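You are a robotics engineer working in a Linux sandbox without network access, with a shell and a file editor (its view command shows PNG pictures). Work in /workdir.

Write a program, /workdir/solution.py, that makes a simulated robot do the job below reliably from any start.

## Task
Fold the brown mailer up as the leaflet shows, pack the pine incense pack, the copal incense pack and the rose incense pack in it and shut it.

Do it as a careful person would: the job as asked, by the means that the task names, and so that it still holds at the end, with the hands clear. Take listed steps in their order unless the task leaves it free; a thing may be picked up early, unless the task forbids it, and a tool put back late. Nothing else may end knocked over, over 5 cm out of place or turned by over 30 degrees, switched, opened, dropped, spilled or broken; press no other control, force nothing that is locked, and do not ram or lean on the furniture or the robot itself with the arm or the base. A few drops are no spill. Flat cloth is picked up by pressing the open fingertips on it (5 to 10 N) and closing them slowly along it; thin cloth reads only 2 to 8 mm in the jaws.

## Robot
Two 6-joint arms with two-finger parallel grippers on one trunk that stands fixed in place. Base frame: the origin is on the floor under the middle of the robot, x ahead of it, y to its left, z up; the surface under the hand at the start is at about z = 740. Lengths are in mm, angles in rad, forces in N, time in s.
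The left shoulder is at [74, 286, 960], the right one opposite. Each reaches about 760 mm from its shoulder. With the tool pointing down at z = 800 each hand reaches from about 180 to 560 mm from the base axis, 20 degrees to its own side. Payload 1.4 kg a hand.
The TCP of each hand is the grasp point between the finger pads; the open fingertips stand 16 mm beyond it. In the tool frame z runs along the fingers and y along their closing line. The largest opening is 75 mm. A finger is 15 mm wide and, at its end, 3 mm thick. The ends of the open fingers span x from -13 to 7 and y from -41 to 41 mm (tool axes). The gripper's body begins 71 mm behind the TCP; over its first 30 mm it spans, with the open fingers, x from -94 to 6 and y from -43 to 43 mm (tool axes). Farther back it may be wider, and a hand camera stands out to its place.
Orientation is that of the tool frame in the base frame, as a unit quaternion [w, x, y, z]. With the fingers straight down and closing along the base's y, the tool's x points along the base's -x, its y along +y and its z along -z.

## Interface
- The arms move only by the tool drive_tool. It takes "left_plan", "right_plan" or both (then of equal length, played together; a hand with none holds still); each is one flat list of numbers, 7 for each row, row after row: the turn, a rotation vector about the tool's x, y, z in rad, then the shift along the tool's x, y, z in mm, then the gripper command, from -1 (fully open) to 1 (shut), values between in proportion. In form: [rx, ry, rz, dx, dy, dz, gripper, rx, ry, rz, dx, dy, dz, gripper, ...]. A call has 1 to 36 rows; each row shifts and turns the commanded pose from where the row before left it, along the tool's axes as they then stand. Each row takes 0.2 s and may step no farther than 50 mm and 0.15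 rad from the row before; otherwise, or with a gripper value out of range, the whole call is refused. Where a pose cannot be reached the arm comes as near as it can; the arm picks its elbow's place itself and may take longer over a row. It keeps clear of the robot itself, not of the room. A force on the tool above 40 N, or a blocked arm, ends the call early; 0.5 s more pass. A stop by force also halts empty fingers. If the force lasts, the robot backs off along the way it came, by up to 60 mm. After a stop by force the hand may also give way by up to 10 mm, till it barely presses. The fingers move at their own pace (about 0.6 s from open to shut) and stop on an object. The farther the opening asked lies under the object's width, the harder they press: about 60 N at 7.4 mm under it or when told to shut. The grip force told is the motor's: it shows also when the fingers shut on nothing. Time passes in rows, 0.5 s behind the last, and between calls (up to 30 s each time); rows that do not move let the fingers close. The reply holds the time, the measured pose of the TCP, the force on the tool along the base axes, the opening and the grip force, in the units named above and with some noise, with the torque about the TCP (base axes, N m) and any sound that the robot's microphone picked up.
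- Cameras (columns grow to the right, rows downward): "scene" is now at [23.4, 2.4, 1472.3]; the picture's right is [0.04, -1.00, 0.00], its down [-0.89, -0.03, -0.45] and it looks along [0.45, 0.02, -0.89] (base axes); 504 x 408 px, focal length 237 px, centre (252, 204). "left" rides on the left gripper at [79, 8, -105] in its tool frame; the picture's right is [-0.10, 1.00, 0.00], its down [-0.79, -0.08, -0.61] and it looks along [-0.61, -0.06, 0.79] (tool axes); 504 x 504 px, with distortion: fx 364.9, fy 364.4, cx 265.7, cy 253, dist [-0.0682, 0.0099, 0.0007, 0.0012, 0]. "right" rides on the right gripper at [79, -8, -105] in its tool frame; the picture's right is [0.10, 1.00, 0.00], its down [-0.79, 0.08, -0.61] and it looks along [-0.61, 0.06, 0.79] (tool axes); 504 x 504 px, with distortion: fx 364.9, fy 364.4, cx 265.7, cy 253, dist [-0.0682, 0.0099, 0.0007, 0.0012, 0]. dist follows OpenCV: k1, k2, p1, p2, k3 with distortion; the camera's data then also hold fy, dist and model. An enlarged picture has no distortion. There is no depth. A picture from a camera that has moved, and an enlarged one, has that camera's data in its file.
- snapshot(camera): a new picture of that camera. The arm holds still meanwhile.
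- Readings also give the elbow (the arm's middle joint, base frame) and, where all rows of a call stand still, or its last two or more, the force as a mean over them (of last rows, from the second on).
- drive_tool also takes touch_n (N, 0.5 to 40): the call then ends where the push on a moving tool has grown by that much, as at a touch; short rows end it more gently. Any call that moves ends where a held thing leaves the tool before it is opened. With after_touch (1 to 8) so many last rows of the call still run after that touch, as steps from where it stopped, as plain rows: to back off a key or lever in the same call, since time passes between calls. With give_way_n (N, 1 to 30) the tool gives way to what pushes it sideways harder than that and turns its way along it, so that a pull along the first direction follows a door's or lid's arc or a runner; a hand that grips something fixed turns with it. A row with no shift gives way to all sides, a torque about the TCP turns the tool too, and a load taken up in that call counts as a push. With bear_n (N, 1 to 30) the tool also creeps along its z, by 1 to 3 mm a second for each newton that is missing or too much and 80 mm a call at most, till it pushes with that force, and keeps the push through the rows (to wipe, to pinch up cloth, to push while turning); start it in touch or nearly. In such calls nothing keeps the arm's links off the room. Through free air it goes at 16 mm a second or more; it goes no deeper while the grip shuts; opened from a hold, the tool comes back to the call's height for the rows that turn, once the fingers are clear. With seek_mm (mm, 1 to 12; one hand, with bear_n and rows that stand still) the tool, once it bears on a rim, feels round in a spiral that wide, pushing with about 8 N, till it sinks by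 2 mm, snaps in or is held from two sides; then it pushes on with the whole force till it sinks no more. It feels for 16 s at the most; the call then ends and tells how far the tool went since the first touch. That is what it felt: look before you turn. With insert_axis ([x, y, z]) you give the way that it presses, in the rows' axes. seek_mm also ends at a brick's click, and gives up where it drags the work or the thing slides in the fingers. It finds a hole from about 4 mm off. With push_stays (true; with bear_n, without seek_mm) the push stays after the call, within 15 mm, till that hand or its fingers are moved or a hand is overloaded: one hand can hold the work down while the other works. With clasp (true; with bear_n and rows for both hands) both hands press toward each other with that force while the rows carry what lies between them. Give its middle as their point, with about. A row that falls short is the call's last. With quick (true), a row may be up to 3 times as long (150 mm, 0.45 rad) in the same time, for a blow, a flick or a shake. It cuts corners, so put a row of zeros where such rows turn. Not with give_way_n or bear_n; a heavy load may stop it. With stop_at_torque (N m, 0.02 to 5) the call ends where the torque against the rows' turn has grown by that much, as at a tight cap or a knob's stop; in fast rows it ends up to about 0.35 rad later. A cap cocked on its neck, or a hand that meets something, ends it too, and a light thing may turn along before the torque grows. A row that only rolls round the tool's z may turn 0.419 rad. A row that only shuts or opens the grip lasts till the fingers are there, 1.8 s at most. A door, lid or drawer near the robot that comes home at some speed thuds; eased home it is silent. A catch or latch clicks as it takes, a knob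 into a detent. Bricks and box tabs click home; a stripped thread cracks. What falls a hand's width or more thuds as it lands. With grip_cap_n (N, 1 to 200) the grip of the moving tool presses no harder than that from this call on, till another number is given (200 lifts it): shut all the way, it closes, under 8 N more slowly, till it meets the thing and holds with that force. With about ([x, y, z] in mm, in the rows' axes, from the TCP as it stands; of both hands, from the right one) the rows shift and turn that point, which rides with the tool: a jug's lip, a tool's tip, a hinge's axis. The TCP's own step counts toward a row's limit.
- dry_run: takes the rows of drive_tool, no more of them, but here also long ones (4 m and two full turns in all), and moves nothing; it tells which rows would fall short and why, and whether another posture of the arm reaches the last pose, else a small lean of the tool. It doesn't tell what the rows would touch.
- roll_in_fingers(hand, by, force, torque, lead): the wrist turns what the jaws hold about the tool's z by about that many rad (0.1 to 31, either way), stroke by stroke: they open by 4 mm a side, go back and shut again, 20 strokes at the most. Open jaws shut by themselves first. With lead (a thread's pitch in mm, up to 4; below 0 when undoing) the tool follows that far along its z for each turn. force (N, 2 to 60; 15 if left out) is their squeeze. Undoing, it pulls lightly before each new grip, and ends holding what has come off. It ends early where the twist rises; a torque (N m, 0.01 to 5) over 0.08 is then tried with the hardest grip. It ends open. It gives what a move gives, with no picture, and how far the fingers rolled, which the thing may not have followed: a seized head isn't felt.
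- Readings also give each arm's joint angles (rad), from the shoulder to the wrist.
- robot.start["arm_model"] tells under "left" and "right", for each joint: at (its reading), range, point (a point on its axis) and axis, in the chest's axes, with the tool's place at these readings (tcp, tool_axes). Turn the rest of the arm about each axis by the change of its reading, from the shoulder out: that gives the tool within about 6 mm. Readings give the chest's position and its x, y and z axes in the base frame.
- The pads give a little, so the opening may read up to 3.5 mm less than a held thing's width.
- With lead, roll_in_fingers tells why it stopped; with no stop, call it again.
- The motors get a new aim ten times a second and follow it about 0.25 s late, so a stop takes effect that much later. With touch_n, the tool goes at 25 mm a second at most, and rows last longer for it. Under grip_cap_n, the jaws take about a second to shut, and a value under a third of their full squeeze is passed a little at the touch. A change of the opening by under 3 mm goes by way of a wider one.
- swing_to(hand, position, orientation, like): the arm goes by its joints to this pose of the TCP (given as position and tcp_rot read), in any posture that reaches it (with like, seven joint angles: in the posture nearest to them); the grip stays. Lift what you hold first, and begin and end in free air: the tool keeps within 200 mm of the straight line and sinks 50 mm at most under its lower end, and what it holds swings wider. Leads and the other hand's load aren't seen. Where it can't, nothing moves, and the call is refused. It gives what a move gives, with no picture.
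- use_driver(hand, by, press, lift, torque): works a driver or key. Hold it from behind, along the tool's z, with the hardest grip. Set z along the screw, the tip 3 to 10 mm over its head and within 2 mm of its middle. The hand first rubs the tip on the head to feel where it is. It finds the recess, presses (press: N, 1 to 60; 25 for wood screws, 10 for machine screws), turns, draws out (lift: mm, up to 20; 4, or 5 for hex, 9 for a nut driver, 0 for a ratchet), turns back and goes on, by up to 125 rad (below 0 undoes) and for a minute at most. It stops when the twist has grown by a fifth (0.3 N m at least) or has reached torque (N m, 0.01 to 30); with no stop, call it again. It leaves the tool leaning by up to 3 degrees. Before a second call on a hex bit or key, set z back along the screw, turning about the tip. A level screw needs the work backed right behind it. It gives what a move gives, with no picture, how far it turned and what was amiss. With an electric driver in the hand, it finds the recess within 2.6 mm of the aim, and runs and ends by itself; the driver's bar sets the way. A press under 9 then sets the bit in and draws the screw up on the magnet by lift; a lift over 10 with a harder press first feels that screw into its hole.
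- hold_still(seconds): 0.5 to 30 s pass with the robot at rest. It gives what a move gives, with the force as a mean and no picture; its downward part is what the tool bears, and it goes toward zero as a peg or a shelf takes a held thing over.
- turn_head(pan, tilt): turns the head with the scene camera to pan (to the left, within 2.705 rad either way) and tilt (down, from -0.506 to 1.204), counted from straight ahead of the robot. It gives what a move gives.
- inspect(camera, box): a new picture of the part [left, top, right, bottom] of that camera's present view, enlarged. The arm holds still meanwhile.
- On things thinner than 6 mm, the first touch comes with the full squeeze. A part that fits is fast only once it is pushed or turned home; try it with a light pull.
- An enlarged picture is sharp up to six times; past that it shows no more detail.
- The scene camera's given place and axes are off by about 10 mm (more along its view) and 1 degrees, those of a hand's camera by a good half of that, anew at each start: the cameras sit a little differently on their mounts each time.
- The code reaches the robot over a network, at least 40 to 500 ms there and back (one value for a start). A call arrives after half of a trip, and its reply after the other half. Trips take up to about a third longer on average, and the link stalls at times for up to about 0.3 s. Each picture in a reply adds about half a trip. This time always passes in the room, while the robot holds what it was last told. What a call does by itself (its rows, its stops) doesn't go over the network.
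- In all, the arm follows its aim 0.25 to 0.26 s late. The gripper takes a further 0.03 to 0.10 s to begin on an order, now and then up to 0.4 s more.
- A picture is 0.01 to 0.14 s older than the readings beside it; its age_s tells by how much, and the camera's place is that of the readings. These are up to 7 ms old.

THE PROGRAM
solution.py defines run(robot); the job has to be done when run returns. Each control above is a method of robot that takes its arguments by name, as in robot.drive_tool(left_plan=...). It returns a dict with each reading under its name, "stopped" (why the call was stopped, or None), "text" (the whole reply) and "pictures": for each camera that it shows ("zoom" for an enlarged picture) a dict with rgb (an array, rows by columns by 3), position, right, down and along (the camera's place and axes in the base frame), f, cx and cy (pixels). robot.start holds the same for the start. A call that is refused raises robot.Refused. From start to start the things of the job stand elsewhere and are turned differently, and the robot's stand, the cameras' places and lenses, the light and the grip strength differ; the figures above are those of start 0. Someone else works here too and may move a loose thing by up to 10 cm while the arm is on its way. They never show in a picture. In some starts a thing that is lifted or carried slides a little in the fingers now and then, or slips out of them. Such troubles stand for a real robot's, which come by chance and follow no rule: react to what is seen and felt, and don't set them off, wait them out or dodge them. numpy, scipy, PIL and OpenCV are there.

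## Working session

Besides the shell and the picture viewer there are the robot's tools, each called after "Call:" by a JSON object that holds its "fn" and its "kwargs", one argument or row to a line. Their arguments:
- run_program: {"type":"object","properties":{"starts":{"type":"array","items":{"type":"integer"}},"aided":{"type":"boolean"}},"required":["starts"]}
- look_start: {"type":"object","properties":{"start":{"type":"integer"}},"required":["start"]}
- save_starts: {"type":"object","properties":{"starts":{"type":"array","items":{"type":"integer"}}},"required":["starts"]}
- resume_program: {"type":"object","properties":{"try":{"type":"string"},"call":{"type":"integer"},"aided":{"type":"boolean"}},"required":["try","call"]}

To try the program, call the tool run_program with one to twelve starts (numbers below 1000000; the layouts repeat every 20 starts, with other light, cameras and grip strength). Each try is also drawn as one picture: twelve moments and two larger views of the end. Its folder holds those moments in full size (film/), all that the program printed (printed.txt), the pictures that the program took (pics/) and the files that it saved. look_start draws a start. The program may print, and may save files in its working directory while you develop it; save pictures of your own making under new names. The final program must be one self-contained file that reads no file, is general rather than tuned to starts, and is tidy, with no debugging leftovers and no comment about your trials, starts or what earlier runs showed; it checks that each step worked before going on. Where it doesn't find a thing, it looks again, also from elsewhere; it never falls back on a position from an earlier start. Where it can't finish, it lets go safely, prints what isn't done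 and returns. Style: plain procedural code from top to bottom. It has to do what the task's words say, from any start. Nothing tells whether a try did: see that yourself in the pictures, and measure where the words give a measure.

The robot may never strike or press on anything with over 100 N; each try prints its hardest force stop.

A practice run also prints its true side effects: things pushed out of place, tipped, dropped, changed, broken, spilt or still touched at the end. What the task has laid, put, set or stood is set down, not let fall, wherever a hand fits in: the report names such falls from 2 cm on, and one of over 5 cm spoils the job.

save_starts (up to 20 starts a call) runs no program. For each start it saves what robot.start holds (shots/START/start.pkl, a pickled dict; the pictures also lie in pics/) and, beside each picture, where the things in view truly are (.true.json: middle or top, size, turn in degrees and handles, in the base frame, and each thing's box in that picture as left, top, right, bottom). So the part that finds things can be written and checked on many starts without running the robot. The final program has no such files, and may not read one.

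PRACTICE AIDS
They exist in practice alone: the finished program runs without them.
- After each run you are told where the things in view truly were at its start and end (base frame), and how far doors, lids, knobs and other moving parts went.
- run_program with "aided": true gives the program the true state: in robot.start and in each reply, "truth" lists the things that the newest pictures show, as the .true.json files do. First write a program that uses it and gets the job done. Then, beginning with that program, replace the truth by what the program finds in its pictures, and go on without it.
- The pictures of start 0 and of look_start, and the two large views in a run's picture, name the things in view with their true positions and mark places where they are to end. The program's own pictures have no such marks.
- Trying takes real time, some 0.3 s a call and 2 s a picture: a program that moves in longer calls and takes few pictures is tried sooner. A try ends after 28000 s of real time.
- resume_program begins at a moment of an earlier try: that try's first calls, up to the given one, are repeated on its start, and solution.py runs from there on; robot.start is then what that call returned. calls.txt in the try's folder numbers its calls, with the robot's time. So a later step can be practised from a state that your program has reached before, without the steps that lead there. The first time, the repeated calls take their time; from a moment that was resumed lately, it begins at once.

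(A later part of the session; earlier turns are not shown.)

```bash
cd /workdir && cat src/b_see.py src/d_cal.py src/e_track.py
```

```text
# ---------------------------------------------------------------- pictures

def view_of(picture):
    """A picture as a camera (place p, axes R, lens) with its brightness and colour maps."""
    rgb = picture["rgb"].astype(np.float32)
    soft = np.log(cv2.GaussianBlur(rgb, (0, 0), 1.2) + 4)
    red, warm = soft[..., 0] - soft[..., 1], soft[..., 0] - soft[..., 2]
    brown = (warm > np.percentile(warm, 88)) & (soft[..., 0] > 3.5)
    return {"p": np.array(picture["position"], float),
            "R": np.c_[picture["right"], picture["down"], picture["along"]],
            "f": vec(picture["f"], picture.get("fy", picture["f"])),
            "c": vec(picture["cx"], picture["cy"]) - 0.5,
            "dist": picture.get("dist", np.zeros(5)),
            "rgb": picture["rgb"],
            "light": np.log(cv2.GaussianBlur(rgb[..., 0], (0, 0), 0.6) + 25),
            "red": red - np.median(red[brown]),
            "warm": warm - np.median(warm[brown])}


def project(view, points):
    d = (points - view["p"]) @ view["R"]
    depth = np.maximum(d[..., 2], 1.0)
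    x, y = np.clip(d[..., 0] / depth, -1.5, 1.5), np.clip(d[..., 1] / depth, -1.5, 1.5)
    k1, k2, p1, p2 = view["dist"][:4]
    r = x * x + y * y
    k = 1 + k1 * r + k2 * r * r
    bent = np.stack([x * k + 2 * p1 * x * y + p2 * (r + 2 * x * x),
                     y * k + p1 * (r + 2 * y * y) + 2 * p2 * x * y], -1)
    return bent * view["f"] + view["c"]


def rays(view, pixels):
    lens = np.array([[view["f"][0], 0, view["c"][0]], [0, view["f"][1], view["c"][1]], [0, 0, 1]])
    flat = cv2.undistortPoints(np.asarray(pixels, float).reshape(-1, 1, 2), lens, np.asarray(view["dist"], float))[:, 0]
    return np.c_[flat, np.ones(len(flat))] @ view["R"].T


def on_plane(view, pixels, z):
    d = rays(view, pixels)
    return view["p"] + d * ((z - view["p"][2]) / d[:, 2:])


def sample(image, pixels, outside=np.nan):
    return map_coordinates(image, [pixels[..., 1], pixels[..., 0]], order=1, cval=outside)


def shifted(view, x):
    """The view with its camera turned by x[:3] and moved by x[3:]."""
    return dict(view, R=rot(x[:3]) @ view["R"], p=view["p"] + x[3:6])


def card_map(view):
    """+1 where a pixel is card brown, -1 where it is table green, 0 elsewhere."""
    card = (view["red"] > -0.12) & (view["warm"] > -0.2)
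    return card.astype(np.float32) - (view["red"] < -0.29)


# ---------------------------------------------------------------- the mailer
# Box axes: x from the front wall to the lid, y to the left, z up, origin under the floor's middle.
# A panel is (parent, a point of its crease, its direction away from the crease, its outline), all as laid flat.

CARD = 3.0


def mailer_panels():
    def whole(half):
        return half + [(x, -y) for x, y in half[::-1]]

    panels = {
        "floor": (None, (0, 0), (1, 0), whole([(-47.5, 113.3), (47.5, 113.3)])),
        "front": ("floor", (-47.5, 0), (-1, 0), whole([(-107.5, 2), (-118.5, 11), (-118.5, 110), (-47.5, 110)])),
        "back": ("floor", (47.5, 0), (1, 0), whole([(47.5, 110), (118.7, 110)])),
        "lid": ("back", (118.7, 0), (1, 0), whole([(118.7, 102), (210.6, 102)])),
        "tuck": ("lid", (210.6, 0), (1, 0), whole([(210.6, 97.5), (255, 97), (265, 94.3), (272.5, 87), (275.5, 77)]))}
    ear = [(51.5, 110), (51.5, 149.5), (55, 153), (101.5, 153), (116, 128), (116.5, 110)]
    wing = [(121.5, 102), (121.5, 110), (124.5, 117), (132.5, 133.5), (144.5, 149.5), (160, 164), (182, 164), (203.5, 102)]
    for side, s in SIDE.items():
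        for name, parent, crease, outline in (
                ("front ear", "front", 110, [(-x, y) for x, y in ear[::-1]]),
                ("back ear", "back", 110, ear),
                ("wing", "lid", 102, wing),
                ("outer", "floor", 113.3, [(-49, 113.3), (-49, 184.4), (49, 184.4), (49, 113.3)]),
                ("top", side + " outer", 184.4, [(-49, 184.4), (-49, 191.1), (49, 191.1), (49, 184.4)]),
                ("inner", side + " top", 191.1, [(-44.8, 191.1), (-42, 260), (42, 260), (44.8, 191.1)])):
            panels[side + " " + name] = (parent, (0, s * crease), (0, s), [(x, s * y) for x, y in outline[::s]])
    return panels


PANELS = mailer_panels()
FLAT = dict.fromkeys(PANELS, 0.0)


def placings(folds):
    """For each panel, the turn and shift that take it from its flat place to where the folds (degrees) put it."""
    placed = {"floor": (np.eye(3), np.zeros(3))}
    for name, (parent, crease, outward, _) in PANELS.items():
        if parent:
            R, t = placed[parent]
            step, crease = rot(np.radians(folds[name]) * vec(outward[1], -outward[0], 0)), vec(*crease, CARD / 2)
            placed[name] = R @ step, t + R @ (crease - step @ crease)
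    return placed


def placing(folds, name):
    return placings(folds)[name]


def on_panel(folds, name, flat_points):
    R, t = placing(folds, name)
    return np.asarray(flat_points, float) @ R.T + t


def panel_directions(folds, name):
    """A panel's direction away from its crease, and the way that it moves as it is folded further."""
    R, _ = placing(folds, name)
    return R @ (*PANELS[name][2], 0), R[:, 2]


HALF_OUTLINE = np.array([
    (-118.5, 11), (-118.5, 110), (-116.5, 110), (-116, 128), (-101.5, 153), (-55, 153), (-51.5, 149.5),
    (-49, 155), (-49, 184.4), (-44.8, 184.4), (-42, 260), (42, 260), (44.8, 184.4), (49, 184.4), (49, 155),
    (51.5, 149.5), (55, 153), (101.5, 153), (116, 128), (116.5, 110), (121.5, 110), (124.5, 117),
    (132.5, 133.5), (144.5, 149.5), (160, 164), (182, 164), (203.5, 102), (210.6, 102), (210.6, 97.5),
    (255, 97), (265, 94.3), (272.5, 87), (275.5, 77), (275.5, 0)])


def outline_points(step=5.0):
    """Points on the top edge of the flat blank, and their outward normals."""
    points, normals = [], []
    for a, b in zip(HALF_OUTLINE[:-1], HALF_OUTLINE[1:]):
        length = np.linalg.norm(b - a)
        tx, ty = (b - a) / length
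        for s in np.arange(3, length - 2.9, step) if length > 9 else ():
            x, y = a + vec(tx, ty) * s
            if y < 259 or abs(x) > 13:
                points += [(x, y, CARD), (x, -y, CARD)]
                normals += [(-ty, tx, 0), (-ty, -tx, 0)]
    return np.array(points), np.array(normals)


def in_room(box, points):
    """Box coordinates to the room's, for a box at (x, y, turn)."""
    return np.asarray(points, float) @ rz(box[2]).T + (box[0], box[1], TABLE)


def in_box(box, points):
    return (np.asarray(points, float) - (box[0], box[1], TABLE)) @ rz(box[2])


def outline_edges(view, box, reach):
    """Where the blank's outline meets the table in the picture: points, pixels and normals."""
    local, outward = outline_points()
    points, outward = in_room(box, local), outward @ rz(box[2]).T
    at = project(view, points)
    along = unit(project(view, points + np.cross((0, 0, 1), outward)) - at + 1e-9)
    across = project(view, points + outward) - at
    across = unit(across - along * (across * along).sum(1, keepdims=True) + 1e-9)
    steps = np.arange(-reach - 5, reach + 5.1, 0.5)
    line = at[:, None] + across[:, None] * steps[None, :, None]
    light, kind = np.exp(sample(view["light"], line)), sample(card_map(view), line, 0)
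    drop = np.nan_to_num(light[:, 9:-11] - light[:, 11:-9])
    fits = np.where((kind[:, 3:-17] > 0.5) & (kind[:, 20:] < -0.5), drop, 0)
    rows, best = np.arange(len(at)), fits.argmax(1)
    found = (fits[rows, best] > 6) & (best > 0) & (best < drop.shape[1] - 1)
    best = np.clip(best, 1, drop.shape[1] - 2)
    a, b, c = drop[rows, best - 1], drop[rows, best], drop[rows, best + 1]
    offset = steps[10:-10][best] + 0.5 * np.clip(0.5 * (a - c) / np.minimum(a - 2 * b + c, -1e-6), -1, 1)
    return local[found], (at + across * offset[:, None])[found], across[found]


def edge_misses(view, box, edges):
    local, pixels, across = edges
    return ((project(view, in_room(box, local)) - pixels) * across).sum(1)


def outline_score(view, kinds, box, margin=7):
    local, outward = outline_points(12)
    inner, outer = in_room(box, local - margin * outward), in_room(box, local + margin * outward)
    return (sample(kinds, project(view, inner), 0) - sample(kinds, project(view, outer), 0)).mean() / 2


def search_blank(view):
    """Rough place of the flat blank in a view from above, and how well it matches."""
    xs, ys = np.arange(0, 900, 4.0), np.arange(-600, 600, 4.0)
    grid = np.stack(np.broadcast_arrays(xs[None], ys[:, None], TABLE), -1)
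    kinds = sample(card_map(view), project(view, grid), 0).astype(np.float32)
    whole = np.r_[HALF_OUTLINE, HALF_OUTLINE[::-1] * (1, -1)]
    best = (-1, None)
    for degrees in range(-50, 51, 2):
        shape = np.zeros((161, 161), np.uint8)
        cv2.fillPoly(shape, [np.round(whole @ rz(degrees)[:2, :2].T / 4 + 80).astype(np.int32)], 1)
        rim = cv2.dilate(shape, np.ones((9, 9), np.uint8)) - shape
        core = shape - cv2.erode(shape, np.ones((9, 9), np.uint8))
        match = cv2.filter2D(kinds, -1, (core / core.sum() - rim / rim.sum()).astype(np.float32) / 2,
                             borderType=cv2.BORDER_CONSTANT)
        row, column = np.unravel_index(match.argmax(), match.shape)
        if match[row, column] > best[0]:
            best = (match[row, column], vec(xs[column], ys[row], degrees))
    return best


def fit_blank(view, box, reaches=(12, 6, 3)):
    """Place of the flat blank seen by a camera whose pose is known, and the number of matching points."""
    for reach in reaches:
        edges = outline_edges(view, box, reach)
        if len(edges[0]) < 20:
            return box, 0
        box = least_squares(lambda b: edge_misses(view, b, edges), box, loss="cauchy", f_scale=reach / 5).x
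    return box, int((abs(edge_misses(view, box, edges)) < 1).sum())


def fit_camera(view, box, rough):
    """Edges of the blank in a view whose camera pose is uncertain; None if they don't match."""
    x = np.zeros(6)
    if rough:
        local, outward = outline_points(10)
        pair = in_room(box, np.stack([local - 6 * outward, local + 6 * outward]))
        kinds, best = card_map(view), -np.inf
        moves = np.stack(np.meshgrid(*[np.arange(-72, 73, 4.0)] * 2), -1).reshape(-1, 1, 1, 2)
        for roll in np.radians(np.arange(-10, 11, 2.5)):
            seen = sample(kinds, project(shifted(view, np.r_[view["R"][:, 2] * roll, 0, 0, 0]), pair) + moves, 0)
            score = (seen[:, 0] - seen[:, 1]).sum(1)
            if score.max() > best:
                best, (du, dv) = score.max(), moves[score.argmax(), 0, 0] / view["f"]
                x[:3] = view["R"] @ (0.9 * dv, -0.9 * du, roll)
    for reach in (16, 10, 5, 3, 3):
        edges = outline_edges(shifted(view, x), box, reach)
        if len(edges[0]) < 40:
            return None
        x = least_squares(lambda x: np.r_[edge_misses(shifted(view, x), box, edges), x[:3] * 3 * reach, x[3:] * reach / 60],
                          x, loss="cauchy", f_scale=reach / 6, x_scale=[0.01] * 3 + [3] * 3).x
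    close = abs(edge_misses(shifted(view, x), box, edges)) < 1
    return (x, tuple(part[close] for part in edges)) if close.sum() >= 40 and close.mean() > 0.7 else None

# ---------------------------------------------------------------- finding the blank, calibrating on it

def find_blank(rig):
    """The flat blank's place; the head camera's own pose is corrected on it."""
    _, box = search_blank(view_of(rig["robot"].snapshot(camera="scene")["pictures"]["scene"]))
    rig["scene"] = np.zeros(6)
    wide = look_down(rig, in_room(box, (70, 0, 0)), 330)
    box, _ = fit_blank(wide, box, (20, 12, 8))
    views = [wide] + [look_down(rig, in_room(box, at), 150) for at in ((0, 150, 0), (0, -150, 0), (170, 0, 0))]
    x = np.zeros(6)
    for reach in (14, 7, 3, 3):
        edges = [outline_edges(shifted(view, x), box, reach) for view in views]
        x = least_squares(lambda x: np.concatenate([edge_misses(shifted(v, x), box, e) for v, e in zip(views, edges)]),
                          x, loss="cauchy", f_scale=reach / 6, x_scale=[0.01] * 3 + [3] * 3).x
    rig["scene"] = x
    return box


def calibration_poses(hand, box, count):
    """Varied hand poses whose camera looks at the blank, in an order that is quick to go through."""
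    rng, poses = np.random.default_rng(0), []
    for _ in range(20000):
        R = rot(rng.uniform(-1, 1, 3) * (0.8, 0.8, 0)) @ rz(rng.uniform(-110, 110)) @ DOWN
        tip = vec(rng.uniform(240, 470), box[1] / 2 + SIDE[hand] * rng.uniform(-120, 240), TABLE + rng.uniform(60, 130))
        camera, sight = tip + R @ (79, 0, -121), R @ unit((-0.45, 0, 0.89))
        if sight[2] > -0.65 or camera[2] < TABLE + 180 or (tip + R @ (-94, 0, -87))[0] > 540:
            continue
        spot = in_box(box, camera + sight * (TABLE - camera[2]) / sight[2])
        if np.hypot(spot[0] - 40, spot[1]) < 130 and room_margin(tip, R) > 35 and reach_margin(hand, tip - R @ TIP, R) > 0.15:
            poses.append((tip, R, 75.0, NO_FORCE))
        if len(poses) == count:
            break
    order = [park_pose(hand)]
    while poses:
        order.append(poses.pop(int(np.argmin([rows_needed(order[-1], pose, 220) for pose in poses]))))
    return order[1:]


def calibrate(rig, hand, box):
    """Measure an arm's errors by looking at the blank from many poses."""
    sightings, cal = [], np.zeros(22)
    rig["cal"][hand] = cal
    restart_from_here(rig, hand, 75.0)
    for pose in calibration_poses(hand, box, 13):
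        travel(rig, pause=1, **{hand: pose})
        read = view_of(rig["robot"].snapshot(camera=hand)["pictures"][hand])
        view = true_view(hand, cal, read)
        found = fit_camera(view, box, len(sightings) < 4)
        if found:
            sightings.append((read, *sighting(view, box, found[1], found[0])))
            if len(sightings) in (1, 2, 4, 7):
                cal, _ = fit_arm(hand, cal, sightings)
    travel(rig, **{hand: park_pose(hand)})
    if len(sightings) < 7:
        return False
    rig["cal"][hand], misses = fit_arm(hand, cal, sightings, fingertip_pixels([s[0] for s in sightings]))
    rig["goal"][hand] = (*tip_pose(rig, hand), 75.0, NO_FORCE)
    DEBUG(hand, len(sightings), "rms %.2f" % misses.std(), np.degrees(rig["cal"][hand][:6]), misses[-4:])
    return misses.std() < 2.5


def centre_on_arms(rig):
    """Shift the room's axes so that the robot stands where it says it does."""
    shift = (rig["cal"]["left"][13:15] + rig["cal"]["right"][13:15]) / 2
    rig["box"][:2] -= shift
    rig["scene"][3:5] -= shift
    for hand in SIDE:
        rig["cal"][hand][13:15] -= shift
        restart_from_here(rig, hand, 75.0)


def survey(rig):
    """Find the blank and calibrate both arms; again if the blank has been moved meanwhile."""
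    travel(rig, **{hand: park_pose(hand) for hand in SIDE})
    for _ in range(3):
        box = find_blank(rig)
        done = all(calibrate(rig, hand, box) for hand in SIDE)
        again, matches = fit_blank(look_down(rig, in_room(box, (70, 0, 0)), 330), box, (6, 3))
        DEBUG("box", box, again, matches, rig["read"]["time"])
        if done and matches > 100 and abs(again - box).max() < 1.5:
            rig["box"] = box
            return centre_on_arms(rig)
    raise Failed("the blank could not be measured")


# ---------------------------------------------------------------- following the mailer as it is folded

def rim_points(step=6.0):
    """For each panel, flat points along its outline (which runs clockwise) and their outward directions."""
    rims = {}
    for name, (_, _, _, outline) in PANELS.items():
        corners, points, outward = np.array(outline, float), [], []
        for a, b in zip(corners, np.roll(corners, -1, 0)):
            length = np.linalg.norm(b - a)
            tx, ty = (b - a) / length
            for s in np.arange(4, length - 3.9, step):
                points.append((*(a + vec(tx, ty) * s), CARD / 2))
                outward.append((-ty, tx, 0))
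        rims[name] = np.array(points), np.array(outward)
    return rims


RIMS = rim_points()


def shadow_of(view, box, folds):
    """The pixels that the mailer covers."""
    mask = np.zeros(view["light"].shape, np.uint8)
    for name, (R, t) in placings(folds).items():
        outline = np.array(PANELS[name][3])
        for z in (0, CARD):
            corners = project(view, in_room(box, np.c_[outline, np.full(len(outline), z)] @ R.T + t))
            cv2.fillPoly(mask, [np.round(16 * corners).astype(np.int32)], 1, shift=4)
    return mask


def skyline_edges(view, box, folds, reach):
    """Where the mailer's outline meets the table in a picture: for each panel its flat points, their pixels and normals."""
    mask, kinds, edges = shadow_of(view, box, folds).astype(np.float32), card_map(view), {}
    steps = np.arange(-reach - 5, reach + 5.1, 0.5)
    for name, (R, t) in placings(folds).items():
        flat, outward = RIMS[name]

        def pixels(points):
            return project(view, in_room(box, points @ R.T + t))

        at = pixels(flat)
        along = unit(pixels(flat + np.cross((0, 0, 1), outward)) - at + 1e-9)
        across = pixels(flat + outward) - at
        across = unit(across - along * (across * along).sum(1, keepdims=True) + 1e-9)
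        flat = flat + np.sign(((pixels(flat + (0, 0, 1)) - at) * across).sum(1))[:, None] * (0, 0, CARD / 2)
        at = pixels(flat)
        line = at[:, None] + across[:, None] * steps[None, :, None]
        red, kind = sample(view["red"], line), sample(kinds, line, 0)
        fits = np.where((kind[:, 3:-17] > 0.5) & (kind[:, 20:] < -0.5), np.nan_to_num(red[:, 8:-12] - red[:, 12:-8]), 0)
        found = (fits.max(1) > 0.08) & (sum(sample(mask, at + k * across, 1) for k in (3, 6, 9)) < 0.3)
        edges[name] = flat[found], (at + across * steps[10:-10][fits.argmax(1), None])[found], across[found]
    return edges


def skyline_misses(view, box, folds, edges):
    return np.concatenate([edge_misses(view, box, (edges[name][0] @ R.T + t, *edges[name][1:]))
                           for name, (R, t) in placings(folds).items()])


def fit_mailer(view, box, folds, unsure):
    """The mailer's place and the folds that best explain a picture, and the share of the picture's card that they miss."""
    kinds = np.where(card_map(view) > 0, 1, np.where(view["light"] > 4.2, -1, card_map(view)))
    hollow = project(view, in_room(box, [(u, v, z) for u in (-40, 44) for v in (-104, 104) for z in (0, 56)]))
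    hollow = cv2.fillConvexPoly(np.zeros(kinds.shape, np.uint8), cv2.convexHull(hollow.astype(np.int32)), 1) > 0
    kinds[hollow & (view["red"] > -0.29)] = 1
    names = list(unsure) + [name for name in folds if name not in unsure and name != "floor"]
    start = np.r_[box, [folds[name] for name in names]]
    spread = np.r_[100, 100, 100, [15] * len(unsure), [2] * (len(names) - len(unsure))]

    def state(x):
        return x[:3], dict(folds, **dict(zip(names, x[3:])))

    def overlap(x):
        return kinds[shadow_of(view, *state(x)) > 0].sum() - 1.5 * abs(x - start).sum() - 3 * (((x - start) / spread) ** 2).sum()

    def search(x, order):
        for scale in (1, 0.5, 0.25):
            for k in order:
                tries = np.arange(-3, 4) * (8, 8, 3)[k] if k < 3 else np.arange(-3, 4) * 12 if scale < 1 else np.r_[0, np.arange(-6, 115, 12) - x[k]]
                x = max((x + np.eye(len(x))[k] * scale * move for move in tries), key=overlap)
        return x

    def refine(x):
        for reach in (16, 8, 3):
            edges, before = skyline_edges(view, *state(x), reach), np.where(spread > 2, x, start)
            x = least_squares(lambda x: np.r_[skyline_misses(view, *state(x[1:]), edges) + x[0], (x[1:] - before) / spread, 3 * x[0]],
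                              np.r_[0, x], loss="soft_l1", f_scale=reach / 6, max_nfev=6).x[1:]
        return x

    hinges = list(range(3, 3 + len(unsure)))
    x = max(refine(search(start, hinges)), refine(search(start, [0, 1, 2] + hinges)), key=overlap)
    x = max(x, refine(search(x, hinges + [0, 1, 2])), key=overlap)
    inside = cv2.erode(shadow_of(view, *state(x)), np.ones((5, 5), np.uint8)) > 0
    return *state(x), (kinds[inside] < 0).mean()


def locate(rig, *unsure):
    """Measure the place of the partly folded mailer anew, and the folds named."""
    view = look_down(rig, in_room(rig["box"], (30, 0, 40)), 310)
    box, folds, missed = fit_mailer(view, rig["box"], rig["folds"], unsure)
    DEBUG("   locate", box - rig["box"], {name: round(folds[name]) for name in (*unsure, "back", "lid")}, "missed %.3f" % missed); KEEP(rig, view, unsure)
    rig["box"] = box
    rig["folds"].update({name: folds[name] for name in (*unsure, "back", "lid")})
```

```bash
cd /workdir && cat src/g_packsee.py src/h_pack.py src/i_shut.py src/dev.py; cat e.py; cat fake.py
```

```text
# ---------------------------------------------------------------- finding the packs
# A pack's place is (x, y, turn of its length).

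PACK = vec(172, 36, 16)


def ramp(value, low, high):
    return np.clip((value - low) / (high - low), 0, 1)


def pack_map(view):
    """How much each pixel looks like a pack: lighter and a little warmer than the green table."""
    soft = np.log(cv2.GaussianBlur(view["rgb"].astype(np.float32), (0, 0), 1.0) + 4)
    green = soft[..., 1] - (soft[..., 0] + soft[..., 2]) / 2
    green[soft[..., 1] < 3.6] = 0
    r, g, b = np.moveaxis(soft - np.median(soft[green > np.percentile(green, 94)], 0), -1, 0)
    return ramp(g, 0.1, 0.3) * ramp(r - g, 0.04, 0.14) * ramp(r - b, 0.46, 0.36) * (0.3 + 0.7 * ramp(r - b, 0.08, 0.18))


def pack_pattern(along, across):
    """Weights for points about a pack's middle: its body counts for it, a band round it against it."""
    body = ramp(abs(along), 88, 84) * ramp(abs(across), 20, 16)
    band = ramp(abs(along), 104, 100) * ramp(abs(across), 30, 26) - body
    return body / body.sum() - band / band.sum()


def fit_pack(view, likeness, place, height=PACK[2] / 2):
    """The place near a guess where a pack matches the picture best, and how well it does."""
    along, across = np.meshgrid(np.arange(-104, 105, 2.0), np.arange(-30, 31, 2.0))
    pattern, local = pack_pattern(along, across), np.stack([along, across, np.full(along.shape, height)], -1)

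    def match(place):
        return (sample(likeness, project(view, in_room(place, local)), 0.3) * pattern).sum()

    for scale in (3, 1.5, 0.7, 0.3):
        for step in (np.r_[rz(place[2])[:2, 0], 0], np.r_[rz(place[2])[:2, 1], 0], vec(0, 0, 0.7)):
            place = max((place + step * scale * move for move in (0, -1, 1, -2, 2)), key=match)
    seen, body = sample(likeness, project(view, in_room(place, local)), 0.3), pattern > 0
    sides = [seen[~body & side].mean() for side in (along > 88, along < -88, across > 20, across < -20)]
    return place, (match(place) + seen[body].mean() - max(sides)) / 2


def packs_in(view, least=0.42):
    """The packs that lie on the table in a picture, with how well each matches, the best first."""
    xs, ys, likeness = np.arange(120, 760, 4.0), np.arange(-660, 660, 4.0), pack_map(view)
    grid = np.stack(np.broadcast_arrays(xs[None], ys[:, None], TABLE + PACK[2] / 2), -1)
    plan = sample(likeness, project(view, grid), 0.3).astype(np.float32)
    x, y = np.meshgrid(*[np.arange(-108, 109, 4.0)] * 2)
    turns = np.arange(-90, 90, 5.0)
    matches = np.array([cv2.filter2D(plan, -1, pack_pattern(x * cos(a) + y * sin(a), y * cos(a) - x * sin(a)).astype(np.float32))
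                        for a in turns])
    found = []
    while matches.max() > 0.8 * least and len(found) < 8:
        k, row, column = np.unravel_index(matches.argmax(), matches.shape)
        found.append(fit_pack(view, likeness, vec(xs[column], ys[row], turns[k])))
        matches[:, (abs(in_box(found[-1][0], grid)[..., :2]) < (110, 27)).all(-1)] = 0
    return sorted([(place, match) for place, match in found if match > least], key=lambda pack: -pack[1])


# ---------------------------------------------------------------- packing

PACK_GRIP = 14.0
PACK_OFFSET = 10.0


def over_pack(hand, place, height, gap, back=0.0):
    """Jaws across a pack, the camera on the robot's side; the hand leans back as far as its reach asks."""
    heading = (place[2] + 20 * SIDE[hand] + 90) % 180 - 90 - 20 * SIDE[hand]
    spot = vec(*place[:2], heading)
    for lean in range(0, 60, 4):
        R = rz(heading) @ ry(-lean) @ DOWN
        if min(reach_margin(hand, in_room(spot, (PACK_OFFSET, 0, z)) - R @ TIP, R) for z in (5, 100)) > 0.1:
            break
    return in_room(spot, (PACK_OFFSET - back, 0, height)), R, gap, NO_FORCE


def pick_pack(rig, hand, place):
    travel(rig, pause=1, **{hand: over_pack(hand, place, 90, 62.0, 40)})
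    view = look(rig, hand)
    seen, match = fit_pack(view, pack_map(view), place)
    DEBUG("   pack", place, seen - place, "%.2f" % match)
    drive(rig, 160, **{hand: [over_pack(hand, seen, 30, 62.0)]})
    settle(rig, hand)
    drive(rig, 100, **{hand: [over_pack(hand, seen, 4, 62.0)]})
    width = grip(rig, hand, 0.0, PACK_GRIP)
    DEBUG("   width", width, tip_pose(rig, hand)[0] - rig["goal"][hand][0])
    drive(rig, 140, pause=1, **{hand: [over_pack(hand, seen, 95, 0.0)]})
    look(rig, hand)


def put_pack(rig, hand, layer):
    """The hand leans towards the front wall, so that its wrist keeps clear of the upright lid."""
    pitch = np.degrees(np.arccos(min(-rig["goal"][hand][1][2, 2], 1)))
    R = ry(-9 if hand == "right" else -19) @ rz(-90) @ ry(-pitch) @ DOWN
    DEBUG("   pitch", pitch)

    def inside(height, gap):
        return above(box_goal(rig, (5, -PACK_OFFSET, low), R, gap), height)

    low = CARD + 4 + PACK[2] * layer + (11, 7, 7)[layer]
    if hand == "left":
        u, v, _ = in_box(rig["box"], rig["goal"][hand][0])
        drive(rig, 180, left=[moved(rig, hand, rig["goal"][hand], (0, max(290 - v, 0) * (u > -70), 0))])
    travel(rig, 180, **{hand: moved(rig, "left", inside(100, 0.0), (-70, 0, 0) if hand == "right" else (-40, 280, 0))})
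    drive(rig, 160, **{hand: [moved(rig, "left", inside(100, 0.0), (-25, 0, 0)), inside(100, 0.0)]})
    settle(rig, hand)
    look(rig, hand)
    drive(rig, 90, **{hand: [inside(low, 0.0)]})
    DEBUG("   put", tip_in_box(rig, hand), rig["read"][hand + "_opening"], live(rig))
    grip(rig, hand, 43.0)
    drive(rig, 120, **{hand: [inside(100, 43.0), moved(rig, "left", inside(100, 43.0), (-50, 0, 0))]})


# ---------------------------------------------------------------- shutting the lid

def press_side(rig, side):
    """Shut fingertips press a side wall's top home again after the ears have lifted it."""
    def goal_at(press):
        return box_goal(rig, mirrored(side, (-8, 108.5, 74)), ry(-14) @ leaning(side, 3, 90, 90), 0.0, vec(0, 0, -press))

    travel(rig, **{side: lifted(goal_at(0), 90)})
    settle(rig, side)
    drive(rig, 70, pause=1, **{side: [goal_at(0), goal_at(26)]})
    DEBUG("   top", tip_in_box(rig, side), live(rig))
    drive(rig, 200, **{side: [goal_at(0), moved(rig, side, goal_at(0), (-10, 10, 30)), moved(rig, side, goal_at(0), (-30, 120, 40))]})


def hold_front(rig, hand):
    """Hold the tray by its front wall with a hand that leans to its own side."""
    def goal_at(inner, gap):
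        return box_goal(rig, mirrored(hand, (inner - gap / 2, 40, CARD + 4)), ry(-2) @ leaning(hand, 22, 90, 90), gap)

    travel(rig, **{hand: lifted(goal_at(-36, 26.0), 100)})
    settle(rig, hand)
    drive(rig, 130, **{hand: [lifted(goal_at(-36, 26.0), 14)]})
    grip(rig, hand, 0.0)
    rig["hold"] = hand, goal_at(-47.5, 0.0), 14
    drive(rig, 100, **{hand: [holding(rig, NO_FORCE)]})


def pushed_forward(rig, angle):
    """The folds as a push on a flap that has turned by this angle takes the play out of the back wall."""
    share = np.clip(angle / 60, 0, 1)
    return dict(rig["folds"], back=rig["folds"]["back"] + share * (88 - rig["folds"]["back"]), lid=rig["folds"]["lid"] + 3 * share)


def fold_wing(rig, side):
    """One fingertip sweeps the wing round; then the jaws pinch it towards the lid, so far that it stays square."""
    rest = rig["folds"][side + " wing"]

    def goal_at(angle, gap=75.0, clear=0.0):
        out = 2.5 + clear + 1.5 * (cos(angle) > 0)
        spot = 172, 102 + 47 * cos(angle) + out * sin(angle), CARD / 2 + 47 * sin(angle) - out * cos(angle) - gap / 2
        tip = on_panel(pushed_forward(rig, angle - rest), "lid", mirrored(side, spot))
        return box_goal(rig, tip, leaning(side, 72, 90, 90), gap)

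    start = moved(rig, side, goal_at(min(rest, 80)), (20, 0, 0))
    travel(rig, **{side: moved(rig, side, start, (0, 50, 0))})
    settle(rig, side)
    drive(rig, 110, **{side: [start]})
    drive(rig, 90, **{side: [goal_at(angle, 75.0, -3) for angle in np.arange(rest, 121, 20)] + [goal_at(135, 52.0)]}); PEEK(rig, 0)
    drive(rig, 50, **{side: [goal_at(148, 34.0), goal_at(165, 16.0)]})
    grip(rig, side, 0.0, 25)
    DEBUG("   wing", in_box(rig["box"], rig["goal"][side][0]) - tip_in_box(rig, side), rig["read"][side + "_opening"], live(rig))
    drive(rig, 140, cap=200, **{side: [goal_at(140, 50.0), goal_at(115), goal_at(90), moved(rig, side, goal_at(90), (0, 90, 0))]})
    rig["folds"][side + " wing"] = 88.0


def fold_tuck(rig, target=104):
    """Take the tuck flap by its side edge and turn it forwards."""
    rest = rig["folds"]["tuck"]

    def goal_at(angle, gap=0.0, out=0):
        R, t = placing(dict(pushed_forward(rig, angle - rest), tuck=angle), "tuck")
        axes = R @ rx(-7 * angle / target) @ rz(63 + 9 * angle / target) @ frame((-1, 0, 0), (0, -1, 0))
        return box_goal(rig, R @ (250, 66, CARD / 2) + t - out * axes[:, 2], axes, gap)

    travel(rig, left=goal_at(rest, 56.0, 110))
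    drive(rig, 160, left=[goal_at(rest, 56.0, 55)])
    settle(rig, "left")
    drive(rig, 110, left=[goal_at(rest, 56.0)])
    DEBUG("   tuck", grip(rig, "left", 0.0), live(rig))
    for angles in np.array_split(np.linspace(rest, target, 9), 3):
        drive(rig, 80, pause=1, left=[goal_at(angle) for angle in angles])
        DEBUG("   tuck", in_box(rig["box"], rig["goal"]["left"][0]) - tip_in_box(rig, "left"), rig["read"]["left_opening"], live(rig))
    after = max(rest, set_after(target - 5))
    drive(rig, 120, left=[goal_at(90), goal_at(70), goal_at(after)])
    grip(rig, "left", 36.0)
    drive(rig, 160, left=[goal_at(after, 36.0, 70)])
    rig["folds"]["tuck"] = after


def cradle_goal(rig, hand, lid, tuck, on_tuck, pitch, press, gap=None):
    """Jaws astride the ridge between lid and tuck flap, one fingertip on each."""
    folds, across = dict(rig["folds"], back=90.0, lid=lid, tuck=tuck), ry(-pitch)[:, 0]
    front = on_panel(folds, "tuck", (210.6 + on_tuck, 0, 0))
    face = panel_directions(folds, "lid")[1]
    gap = gap or (on_panel(folds, "lid", (160, 0, 0)) - front) @ face / (across @ face)
    return box_goal(rig, front + across * gap / 2, ry(-pitch) @ leaning(hand, 0, 90, 90), gap, vec(-0.1, 0, -1) * press)


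def lid_goal(rig, hand, lid, pitch, press, gap):
    """Open jaws whose far fingertip bears on the middle of the lid."""
    touch = on_panel(dict(rig["folds"], back=90.0, lid=lid), "lid", (169, 0, 0))
    return box_goal(rig, touch - ry(-pitch)[:, 0] * gap / 2, ry(-pitch) @ leaning(hand, 0, 90, 90), gap,
                    vec(-0.7 * cos(lid), 0, -1) * press)


# The way down: the folds of lid and tuck flap, the near fingertip's distance from their crease, the hand's lean,
# its push and its opening (0: both fingertips touch).
CRADLE = ((8, 66, 52, 18, 0, 66.0), (14, 82, 53, 12, 1, 66.0), (17, 98, 52, 8, 2, 66.0), (20, 116, 50, 8, 4, 0),
          (27, 119, 50, 13, 6, 0), (36, 120, 50, 17, 6, 0), (45, 120, 49, 21, 6, 0), (53, 119, 46, 24, 7, 0),
          (60, 116, 39, 25, 7, 0))


def lower_lid(rig):
    """One hand's jaws bend the tuck flap in and bring the lid down, so that the flap goes in behind the front wall.

    The other hand guides the wing that stands farther out past its side wall."""
    guide = min(SIDE, key=lambda side: rig["folds"][side + " wing"])
    hand = OTHER[guide]

    def beside(out):
        return box_goal(rig, mirrored(guide, (14, out, 93)), leaning(guide, 68, 100, 90), 0.0)

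    start = cradle_goal(rig, hand, 0, 34, 50, 22, 0, 66.0)
    travel(rig, **{hand: lifted(start, 240), guide: beside(150)})
    drive(rig, 120, **{hand: [start], guide: [beside(125)]})
    settle(rig, hand, guide)
    for step, out in zip(CRADLE, (116, 104, 97, 97, 99, 125, 150, 170, 190)):
        drive(rig, 60, **{hand: [cradle_goal(rig, hand, *step)], guide: [beside(out)]})
        DEBUG("   cradle", step[:2], tip_in_box(rig, hand) - in_box(rig["box"], rig["goal"][hand][0]), rig["read"][hand + "_opening"], live(rig))
    for step in ((63, 6, 6, 46.0), (70, -4, 6, 75.0), (84, -6, 9, 75.0), (90, -6, 16, 75.0)):
        drive(rig, 60, **{hand: [lid_goal(rig, hand, *step)]})
        DEBUG("   lid", step[0], tip_in_box(rig, hand) - in_box(rig["box"], rig["goal"][hand][0]), live(rig))
    drive(rig, 100, **{hand: [lifted(rig["goal"][hand], 120), lifted(rig["goal"][hand], 220)]}); PEEK(rig, 0)
    rig["folds"].update(lid=88.0, tuck=90.0)

import pickle, os
from PIL import Image
np.set_printoptions(precision=1, suppress=True, linewidth=200)
DEBUG = print
START = {}
def key_of(robot): return "%.1f_%.1f_%.1f" % tuple(robot.start["pictures"]["scene"]["position"])
def cached(robot):
    rig = new_rig(robot); import glob
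    old, _ = pickle.load(open("/workdir/state/cal_" + key_of(robot) + ".pkl", "rb"))
    for k in ("cal", "scene", "box"): rig[k] = old[k]
    centre_on_arms(rig); RIG[0] = rig
    return rig
def resumed(robot, start, box, **folds):
    rig = new_rig(type("S", (), {"start": pickle.load(open("/workdir/shots/%d/start.pkl" % start, "rb"))}))
    key = key_of(rig["robot"]); rig["robot"] = robot; rig["read"] = robot.hold_still(seconds=0.5)
    old, _ = pickle.load(open("/workdir/state/cal_" + key + ".pkl", "rb"))
    for k in ("cal", "scene", "box"): rig[k] = old[k]
    centre_on_arms(rig); RIG[0] = rig; rig["box"] = vec(*box); rig["folds"].update({k.replace("_", " "): v for k, v in folds.items()})
    for h in SIDE: restart_from_here(rig, h, rig["read"][h + "_opening"])
    return rig
LONG = {"front wall": "front", "back wall": "back", "lid": "lid", "tuck flap": "tuck"}
for _s in ("left", "right"):
    for _n, _k in (("front ear", "front ear"), ("back ear", "back ear"), ("outer wall", "outer"), ("wall top", "top"), ("inner wall", "inner"), ("lid wing", "wing")):
        LONG[_s + " " + _n] = _s + " " + _k
def take(rig, T):
    for n, t in T.items():
        if "now" in t and n[13:] in LONG: rig["folds"][LONG[n[13:]]] = t["now"]
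def live(rig):
    T = {t["name"]: t for t in rig["read"].get("truth", [])}; m = T.get("brown mailer")
    return " ".join("%s=%.1f" % (SHORT[n[13:]], t["now"]) for n, t in sorted(T.items()) if "now" in t and n[13:] in SHORT and abs(t["now"]) > 0.6) + (" | %.0f %.0f %.0f yaw %.0f tilt %.0f" % (*m["centre"], m["yaw"], m["tilt"]) if m else "")
def PEEK(rig, hand): print("      live", live(rig))
def learn(rig): take(rig, {t["name"]: t for t in rig["read"].get("truth", [])})
def focus(rig, at, half=120): truth(rig, "focus", at=at, half=half)
def sync(rig, tag=""):
    take(rig, truth(rig, "%s %.0fs" % (tag, rig["read"]["time"]), half=200))
    import json, glob; TRUE.append((tag, rig["box"].copy(), dict(rig["folds"]), rig["scene"].copy())); pickle.dump(TRUE, open("true.pkl", "wb"))
TRUE = []
def save(rig, name, **extra):
    pickle.dump(({k: v for k, v in rig.items() if k != "robot"}, extra), open(name + ".pkl", "wb"))
def load(robot, path):
    rig, extra = pickle.load(open("/workdir/runs/" + path + ".pkl", "rb"))
    rig["robot"] = robot; RIG[0] = rig; rig.setdefault("clicks", 0)
    if "goal" not in rig: rig["goal"] = {h: park_pose(h) for h in SIDE}
    if "box" in extra: rig["box"] = extra["box"]
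    return rig, extra
SHORT = {"front wall": "F", "back wall": "B", "lid": "LID", "tuck flap": "TUCK"}
for _s in ("left", "right"):
    for _n, _k in (("front ear", "fe"), ("back ear", "be"), ("outer wall", "o"), ("wall top", "t"), ("inner wall", "i"), ("lid wing", "w")):
        SHORT[_s + " " + _n] = _s[0].upper() + _k
def truth(rig, tag="", cams=("scene",), at=None, half=260):
    T = {}
    for c in cams:
        if c == "scene":
            whole = shifted(rig["head"], rig["scene"])
            centre = in_room(rig["box"], (30, 0, 40) if at is None else at)
            x, y = project(whole, centre)
            w = half * whole["f"][0] / ((centre - whole["p"]) @ whole["R"][:, 2])
            r = rig["robot"].inspect(camera="scene", box=[int(x - w), int(y - 0.81 * w), int(x + w), int(y + 0.81 * w)])
        else:
            r = rig["robot"].snapshot(camera=c)
        for t in r.get("truth", []): T[t["name"]] = t
    o = " ".join("%s=%.1f" % (SHORT[n[13:]], t["now"]) for n, t in sorted(T.items()) if "now" in t and n[13:] in SHORT and abs(t["now"]) > 0.6)
    m = T.get("brown mailer")
    print(tag, "|", o, "|", "%.0f %.0f %.0f yaw %.0f tilt %.0f" % (*m["centre"], m["yaw"], m["tilt"]) if m else "")
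    return T
def state(rig, h, tag=""):
    p, R = tip_pose(rig, h)
    print(tag, h, "aim", in_box(rig["box"], rig["goal"][h][0]), "at", in_box(rig["box"], p), "F", rig["read"][h + "_force"], "gap", rig["read"][h + "_opening"], rig["read"]["stopped"] or "", rig["read"].get("sound", ""))
def bp(rig, p, R, gap=0.0, F=(0, 0, 0)):
    return in_room(rig["box"], p), rz(rig["box"][2]) @ R, gap, rz(rig["box"][2]) @ F
LOG = []
_drive = drive
STRICT = [True]
def drive(rig, *a, **k):
    ok = _drive(rig, *a, **k)
    known = ("time", "left_", "right_", "chest", "head", "left joints", "right joints", "stops so far")
    for line in rig["read"]["text"].split("\n"):
        if not line.startswith(known): print("   !!", line[:170])
    if not ok and STRICT[0]:
        state(rig, "left"); state(rig, "right"); sync(rig, "abort"); raise Failed("drive")
    return ok

def swing(rig, h, g): return travel(rig, **{h: g})
def fg(rig, p, R, gap, side, F=(0, 0, 0)):
    return bp(rig, vec(*p) - R @ (0, side * gap / 2, 0), R, gap, F)

def fstate(rig, h, side, tag=""):
    p, R = tip_pose(rig, h); g = rig["goal"][h]
    print(tag, h[0], "aim", in_box(rig["box"], g[0] + g[1] @ (0, side * g[2] / 2, 0)), "at", in_box(rig["box"], p + R @ (0, side * g[2] / 2, 0)), "F", rig["read"][h + "_force"], "gap", rig["read"][h + "_opening"], rig["read"]["stopped"] or "", end=" ")


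class Spy:
    def __init__(s, robot): s.r = robot; s.log = []
    def __getattr__(s, n): return getattr(s.r, n)
    def drive_tool(s, **k):
        r = s.r.drive_tool(**k); rig = RIG[0]
        s.log.append((k, {n: v for n, v in r.items() if n not in ("pictures", "truth")}, dict(rig["aim"]), dict(rig["goal"]), rig.get("box"), live({"read": r}))); return r
RIG = [None]
def run(robot):
    robot = Spy(robot)
    try: main(robot)
    except Exception as e:
        import traceback; print("EXC", repr(e), [(f.name, f.lineno) for f in traceback.extract_tb(e.__traceback__)][1:5])
    pickle.dump(robot.log, open("log.pkl", "wb"))

def which(robot):
    import glob
    for f in glob.glob("/workdir/shots/*/start.pkl"):
        if np.allclose(pickle.load(open(f, "rb"))["pictures"]["scene"]["position"], robot.start["pictures"]["scene"]["position"]): return int(f.split("/")[-2])

KEPT = []
def KEEP(rig, view, unsure):
    KEPT.append((rig["read"]["time"], {k: view[k] for k in ("p", "R", "f", "c", "dist", "rgb")}, rig["box"].copy(), dict(rig["folds"]), unsure, rig["read"].get("truth"))); pickle.dump(KEPT, open("kept.pkl", "wb"))
def main(robot):
    rig = cached(robot); y = np.clip(rig["box"][1], -90, 30)
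    slide(rig, vec(306, y, 40), (122, 139), (6, 15, 3))
    lift_front(rig, "right"); lift_back(rig, "left"); let_go(rig); stand_aside(rig)
    hold_down(rig,"left",(15,20),leaning("left",29,75,80)); push_front(rig,"right",90); push_front(rig,"right",110); let_go(rig); stand_aside(rig)
    take_front(rig, "right"); carry(rig, vec(376, y, 0)); let_go(rig, gap=70.0); stand_aside(rig)
    lift_strip(rig, "right"); lift_strip(rig, "left"); stand_aside(rig)
"""Offline run of solution.py against a perfect robot: reports reach, arm-arm, room and panel clearance."""
import sys, numpy as np, runpy, clr, cv2
from scipy.spatial.transform import Rotation
G = runpy.run_path('solution.py'); g = G['run'].__globals__
def capsules(hand, gap):
    s = clr.SIDE[hand]; h = gap / 2; L = []
    for k in (-1, 1):
        L += [('fs', 6, (2, k*(h+2), 14), (-2, k*(h+10), -55), 4), ('fb', 6, (-3, k*(h+2), 14), (-70, k*(h+10), -62), 4), ('rail', 6, (-44+k*34, -28, -86), (-44+k*34, 28, -86), 12)]
    L += [('motor', 6, (-44, 0, -105), (-44, 0, -150), 28), ('stalk', 6, (-10, 0, -135), (80, 8*s, -115), 5), ('cam', 6, (80, 8*s, -115), (80, 8*s, -115), 20),
          ('j5', 3, (-40, 0, 583), (-110, 0, 583), 41), ('l4', 3, (-80, 0, 583), (-40, 0, 509), 30), ('j4', 2, (-40, -12, 509), (-40, 12, 509), 42), ('fore', 2, (-40, 0, 509), (-40, 0, 310), 35),
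          ('upper', 1, (20, 0, 0), (20, 0, 264), 35)]
    return L
def cloud(hand, p, R, gap):
    P, r, N = [], [], []
    for d in np.arange(10, 88, 7.):
        th = np.interp(d, [0, 30, 65, 87], [2.5, 6.5, 25, 29])
        for x in np.linspace(6, -(6 + .84 * d), int(3 + d / 8)):
            for y in (gap / 2, gap / 2 + th):
                for k in (-1, 1): P.append((x, k * y, 16 - d)); r.append(0); N.append('finger%d' % d)
    for x in np.linspace(-90, 2, 9):
        for y in np.linspace(-39, 39, 8):
            for z in (-75, -97): P.append((x, y, z)); r.append(4); N.append('rail')
    P = list(np.array(P) @ R.T + p); C = [c for c in capsules(hand, gap) if c[0] not in ('fs', 'fb', 'rail', 'upper')]
    A, B, rr = clr.world(hand, p, R, C)
    for a, b, q, c in zip(A, B, rr, C):
        for t in np.linspace(0, 1, 6): P.append(a + (b - a) * t); r.append(q); N.append(c[0])
    return np.array(P), np.array(r), N
SIGNED = []
def panel_dist(P, folds, name):
    R, t = g['placing'](folds, name); L = (P - t) @ R; O = np.array(g['PANELS'][name][3], float); a = O; b = np.roll(O, -1, 0); d = b - a
    rel = L[:, None, :2] - a; s = np.clip((rel * d).sum(-1) / (d * d).sum(-1), 0, 1); e = np.linalg.norm(rel - s[..., None] * d, axis=-1).min(1)
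    cross = ((a[:, 1] > L[:, None, 1]) != (b[:, 1] > L[:, None, 1])) & (L[:, None, 0] < a[:, 0] + (L[:, None, 1] - a[:, 1]) * d[:, 0] / (d[:, 1] + 1e-12))
    e[cross.sum(1) % 2 == 1] = 0
    d = np.hypot(e, L[:, 2] - 1.5) - 1.5
    return np.where((e == 0) & (L[:, 2] < 1.5), L[:, 2] - 3, d) if name in SIGNED else d
def check(pose, gap, box=None, folds=None):
    W = {h: clr.world(h, *pose[h], capsules(h, gap[h])) for h in pose}; o = {}
    if len(W) == 2:
        a, b = W['left'], W['right']; d = clr.segdist(a[0], a[1], b[0], b[1]) - a[2][:, None] - b[2][None]
        i, j = np.unravel_index(d.argmin(), d.shape); N = [c[0] for c in capsules('left', 0)]
        o['arms'] = (d.min(), N[i] + '-' + N[j])
    for h in pose:
        q = clr.joints_for(h, *pose[h]); m = np.minimum(q - clr.JOINT_LOW, clr.JOINT_HIGH - q); m[2] = min(m[2], q[2] - 0.3)
        o[h[0] + 'reach'] = (np.degrees(m.min()), 'J%d' % (m.argmin() + 1))
        P, r, N = cloud(h, *pose[h], gap[h])
        d = np.maximum(P[:, 0] - 160, P[:, 2] - 850) - r; o[h[0] + 'plate'] = (d.min(), N[d.argmin()])
        d = np.maximum(P[:, 1] + 400, P[:, 2] - 782) - r; o[h[0] + 'rack'] = (d.min(), N[d.argmin()])
        body = np.array([n[:6] != 'finger' or int(n[6:]) > 40 for n in N])
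        d = np.where(body, P[:, 2] - 740 - r, 99); o[h[0] + 'table'] = (d.min(), N[d.argmin()])
        if folds is not None:
            Pb = g['in_box'](box, P); best = (99, '')
            for name in g['PANELS']:
                if name == 'floor': continue
                d = np.where(body, panel_dist(Pb, folds, name) - r, 99)
                if d.min() < best[0]: best = (d.min(), N[d.argmin()] + '/' + name)
            o[h[0] + 'panel'] = best
    return o
LIM = dict(rrack=12, arms=8, lreach=6, rreach=6, lplate=10, rplate=10, ltable=18, rtable=18, lpanel=4, rpanel=4)
class Fake:
    class Refused(Exception): pass
    def __init__(s):
        s.pose = {h: (g['park_pose'](h)[0] + (0, 0, 16), g['park_pose'](h)[1]) for h in clr.SIDE}; s.gap = {h: 75. for h in clr.SIDE}; s.t = 0; s.n = 0; s.rig = None; s.pinch = None
        s.start = s.reply(); s.known = []
    def reply(s):
        r = {'stopped': None, 'text': 'time', 'time': s.t}
        for h, (p, R) in s.pose.items():
            x, y, z, w = Rotation.from_matrix(R).as_quat()
            r.update({h + '_position': p, h + '_tcp_rot': [w, x, y, z], h + '_force': [0, 0, 0], h + '_ft_torque': [0, 0, 0], h + '_opening': s.gap[h], h + '_grasp_force': 0})
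        return r
    def report(s, checks):
        s.n += 1; bad = []
        for k, lim in LIM.items():
            v = min([(*c[k], i) for i, c in enumerate(checks) if k in c], default=(99,))
            if v[0] < lim: bad.append('%s %.0f %s @%d/%d' % (k, *v, len(checks)))
        if bad:
            f = sys._getframe(); L = []
            while f:
                if f.f_code.co_filename == 'solution.py' and f.f_code.co_name not in ('drive', 'settle', 'drive_held'): L.append('%s:%d' % (f.f_code.co_name, f.f_lineno))
                f = f.f_back
            print('  ??', ' '.join(L[:3]), '|', '; '.join(bad))
    def folds_at(s, plans):
        best = (6, s.rig['folds'])
        for h in plans:
            tip = s.pose[h][0] + s.pose[h][1] @ (0, 0, 16)
            for p, f in s.known:
                if np.linalg.norm(p - tip) < best[0]: best = (np.linalg.norm(p - tip), f)
        return best[1] if best[0] < 6 or not s.known else None
    def drive_tool(s, left_plan=None, right_plan=None, **k):
        plans = {h: np.reshape(p, (-1, 7)) for h, p in (('left', left_plan), ('right', right_plan)) if p is not None}; C = []
        if 'grip_cap_n' in k: s.pinch = next(iter(plans)) if k['grip_cap_n'] < 19 else None
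        for i in range(len(next(iter(plans.values())))):
            for h, rows in plans.items():
                p, R = s.pose[h]; r = rows[i]; s.pose[h] = (p + R @ r[3:6], R @ clr.rot(r[:3])); s.gap[h] = (1 - r[6]) * 37.5
                if s.pinch and s.gap[h] < 1 and h == s.pinch: s.gap[h] = 66.
                if np.linalg.norm(r[:3]) > .15 or np.linalg.norm(r[3:6]) > 50: print('  ?? row too long', r)
            C.append(check(s.pose, s.gap, s.rig['box'], None if 66. in s.gap.values() else s.folds_at(plans))); s.t += .2
        for h in plans:
            goal = s.rig['goal'][h]
            if goal[3].any():
                o = check({h: s.command(dict(s.rig, cal={h: np.zeros(22)}), h, goal)}, s.gap)
                C[-1].update({k: (v[0], v[1] + '*') for k, v in o.items() if k[1:] in ('plate', 'reach') and v[0] < C[-1][k][0]})
        s.report(C); s.t += .7; return s.reply()
    def snapshot(s, camera): return {}
    def hold_still(s, seconds): s.t += seconds; return s.reply()
def setup(box):
    R = Fake()
    def cached(robot):
        rig = {"robot": R, "read": R.start, "cal": {h: np.zeros(22) for h in clr.SIDE}, "goal": {}, "aim": {}, "trim": {}, "folds": dict(g['FLAT']), "clicks": 0, "box": np.array(box, float)}
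        for h in clr.SIDE: g['restart_from_here'](rig, h, 75.)
        R.rig = rig; return rig
    def loaded(robot, path):
        import pickle; rig = cached(robot); old = pickle.load(open('/workdir/runs/' + path + '.pkl', 'rb'))[0]
        for k in ('folds', 'box', 'hold', 'goal'):
            if k in old: rig[k] = old[k]
        for h in clr.SIDE:
            t, Rr = rig['goal'][h][:2]; R.pose[h] = rig['aim'][h] = (t - Rr @ (0, 0, 16), Rr); R.gap[h] = rig['goal'][h][2]
        rig['read'] = R.reply(); return rig
    def resumed(robot, start, box, **folds):
        rig = cached(robot); rig['box'] = np.array(box, float); rig['folds'].update({k.replace('_', ' '): v for k, v in folds.items()}); return rig
    g.update(resumed=resumed)
    none = lambda *a, **k: None; g.update(look_down=none, look=none, pack_map=none, fit_pack=lambda v, l, p, *a: (p, 1.0))
    g.update(which=lambda r: int(sys.argv[4]) if len(sys.argv) > 4 else 3, cached=cached, truth=lambda *a, **k: {}, state=none, save=none, sync=none, locate=none, PEEK=none, focus=none, live=none, learn=none, load=lambda r, p: (loaded(r, p), {}), DEBUG=none)
    g['within_reach'] = lambda hand, p, R: (p, R)
    R.command = g['command_for']; g['command_for'] = lambda rig, hand, goal: (goal[0] - goal[1] @ (0, 0, 16), goal[1])
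    return R
def watch(R):
    pg, rg, dh, dr = g['push_goal'], g['roll_goal'], g['drive_held'], g['drive']; seen = []
    def push_goal(rig, folds, *a, **k):
        r = pg(rig, folds, *a, **k); seen.append((r[0], {n: max(v, rig['folds'][n]) for n, v in folds.items()})); return r
    def roll_goal(*a, **k):
        r = rg(*a, **k); seen.append((r[0][0], r[1])); return r
    def drive_held(rig, speed, hand, path, **k):
        R.known = [x for x in seen if any(x[0] is p[0] for p in path)]; r = dh(rig, speed, hand, path, **k); R.known = []; return r
    g.update(push_goal=push_goal, roll_goal=roll_goal, drive_held=drive_held)
if __name__ == '__main__':
    R = setup([float(a) for a in sys.argv[1:4]] or (365, 0, 0)); watch(R)
    G['main'](R); print('fake ok, %.0f s, %d calls' % (R.t, R.n))
```

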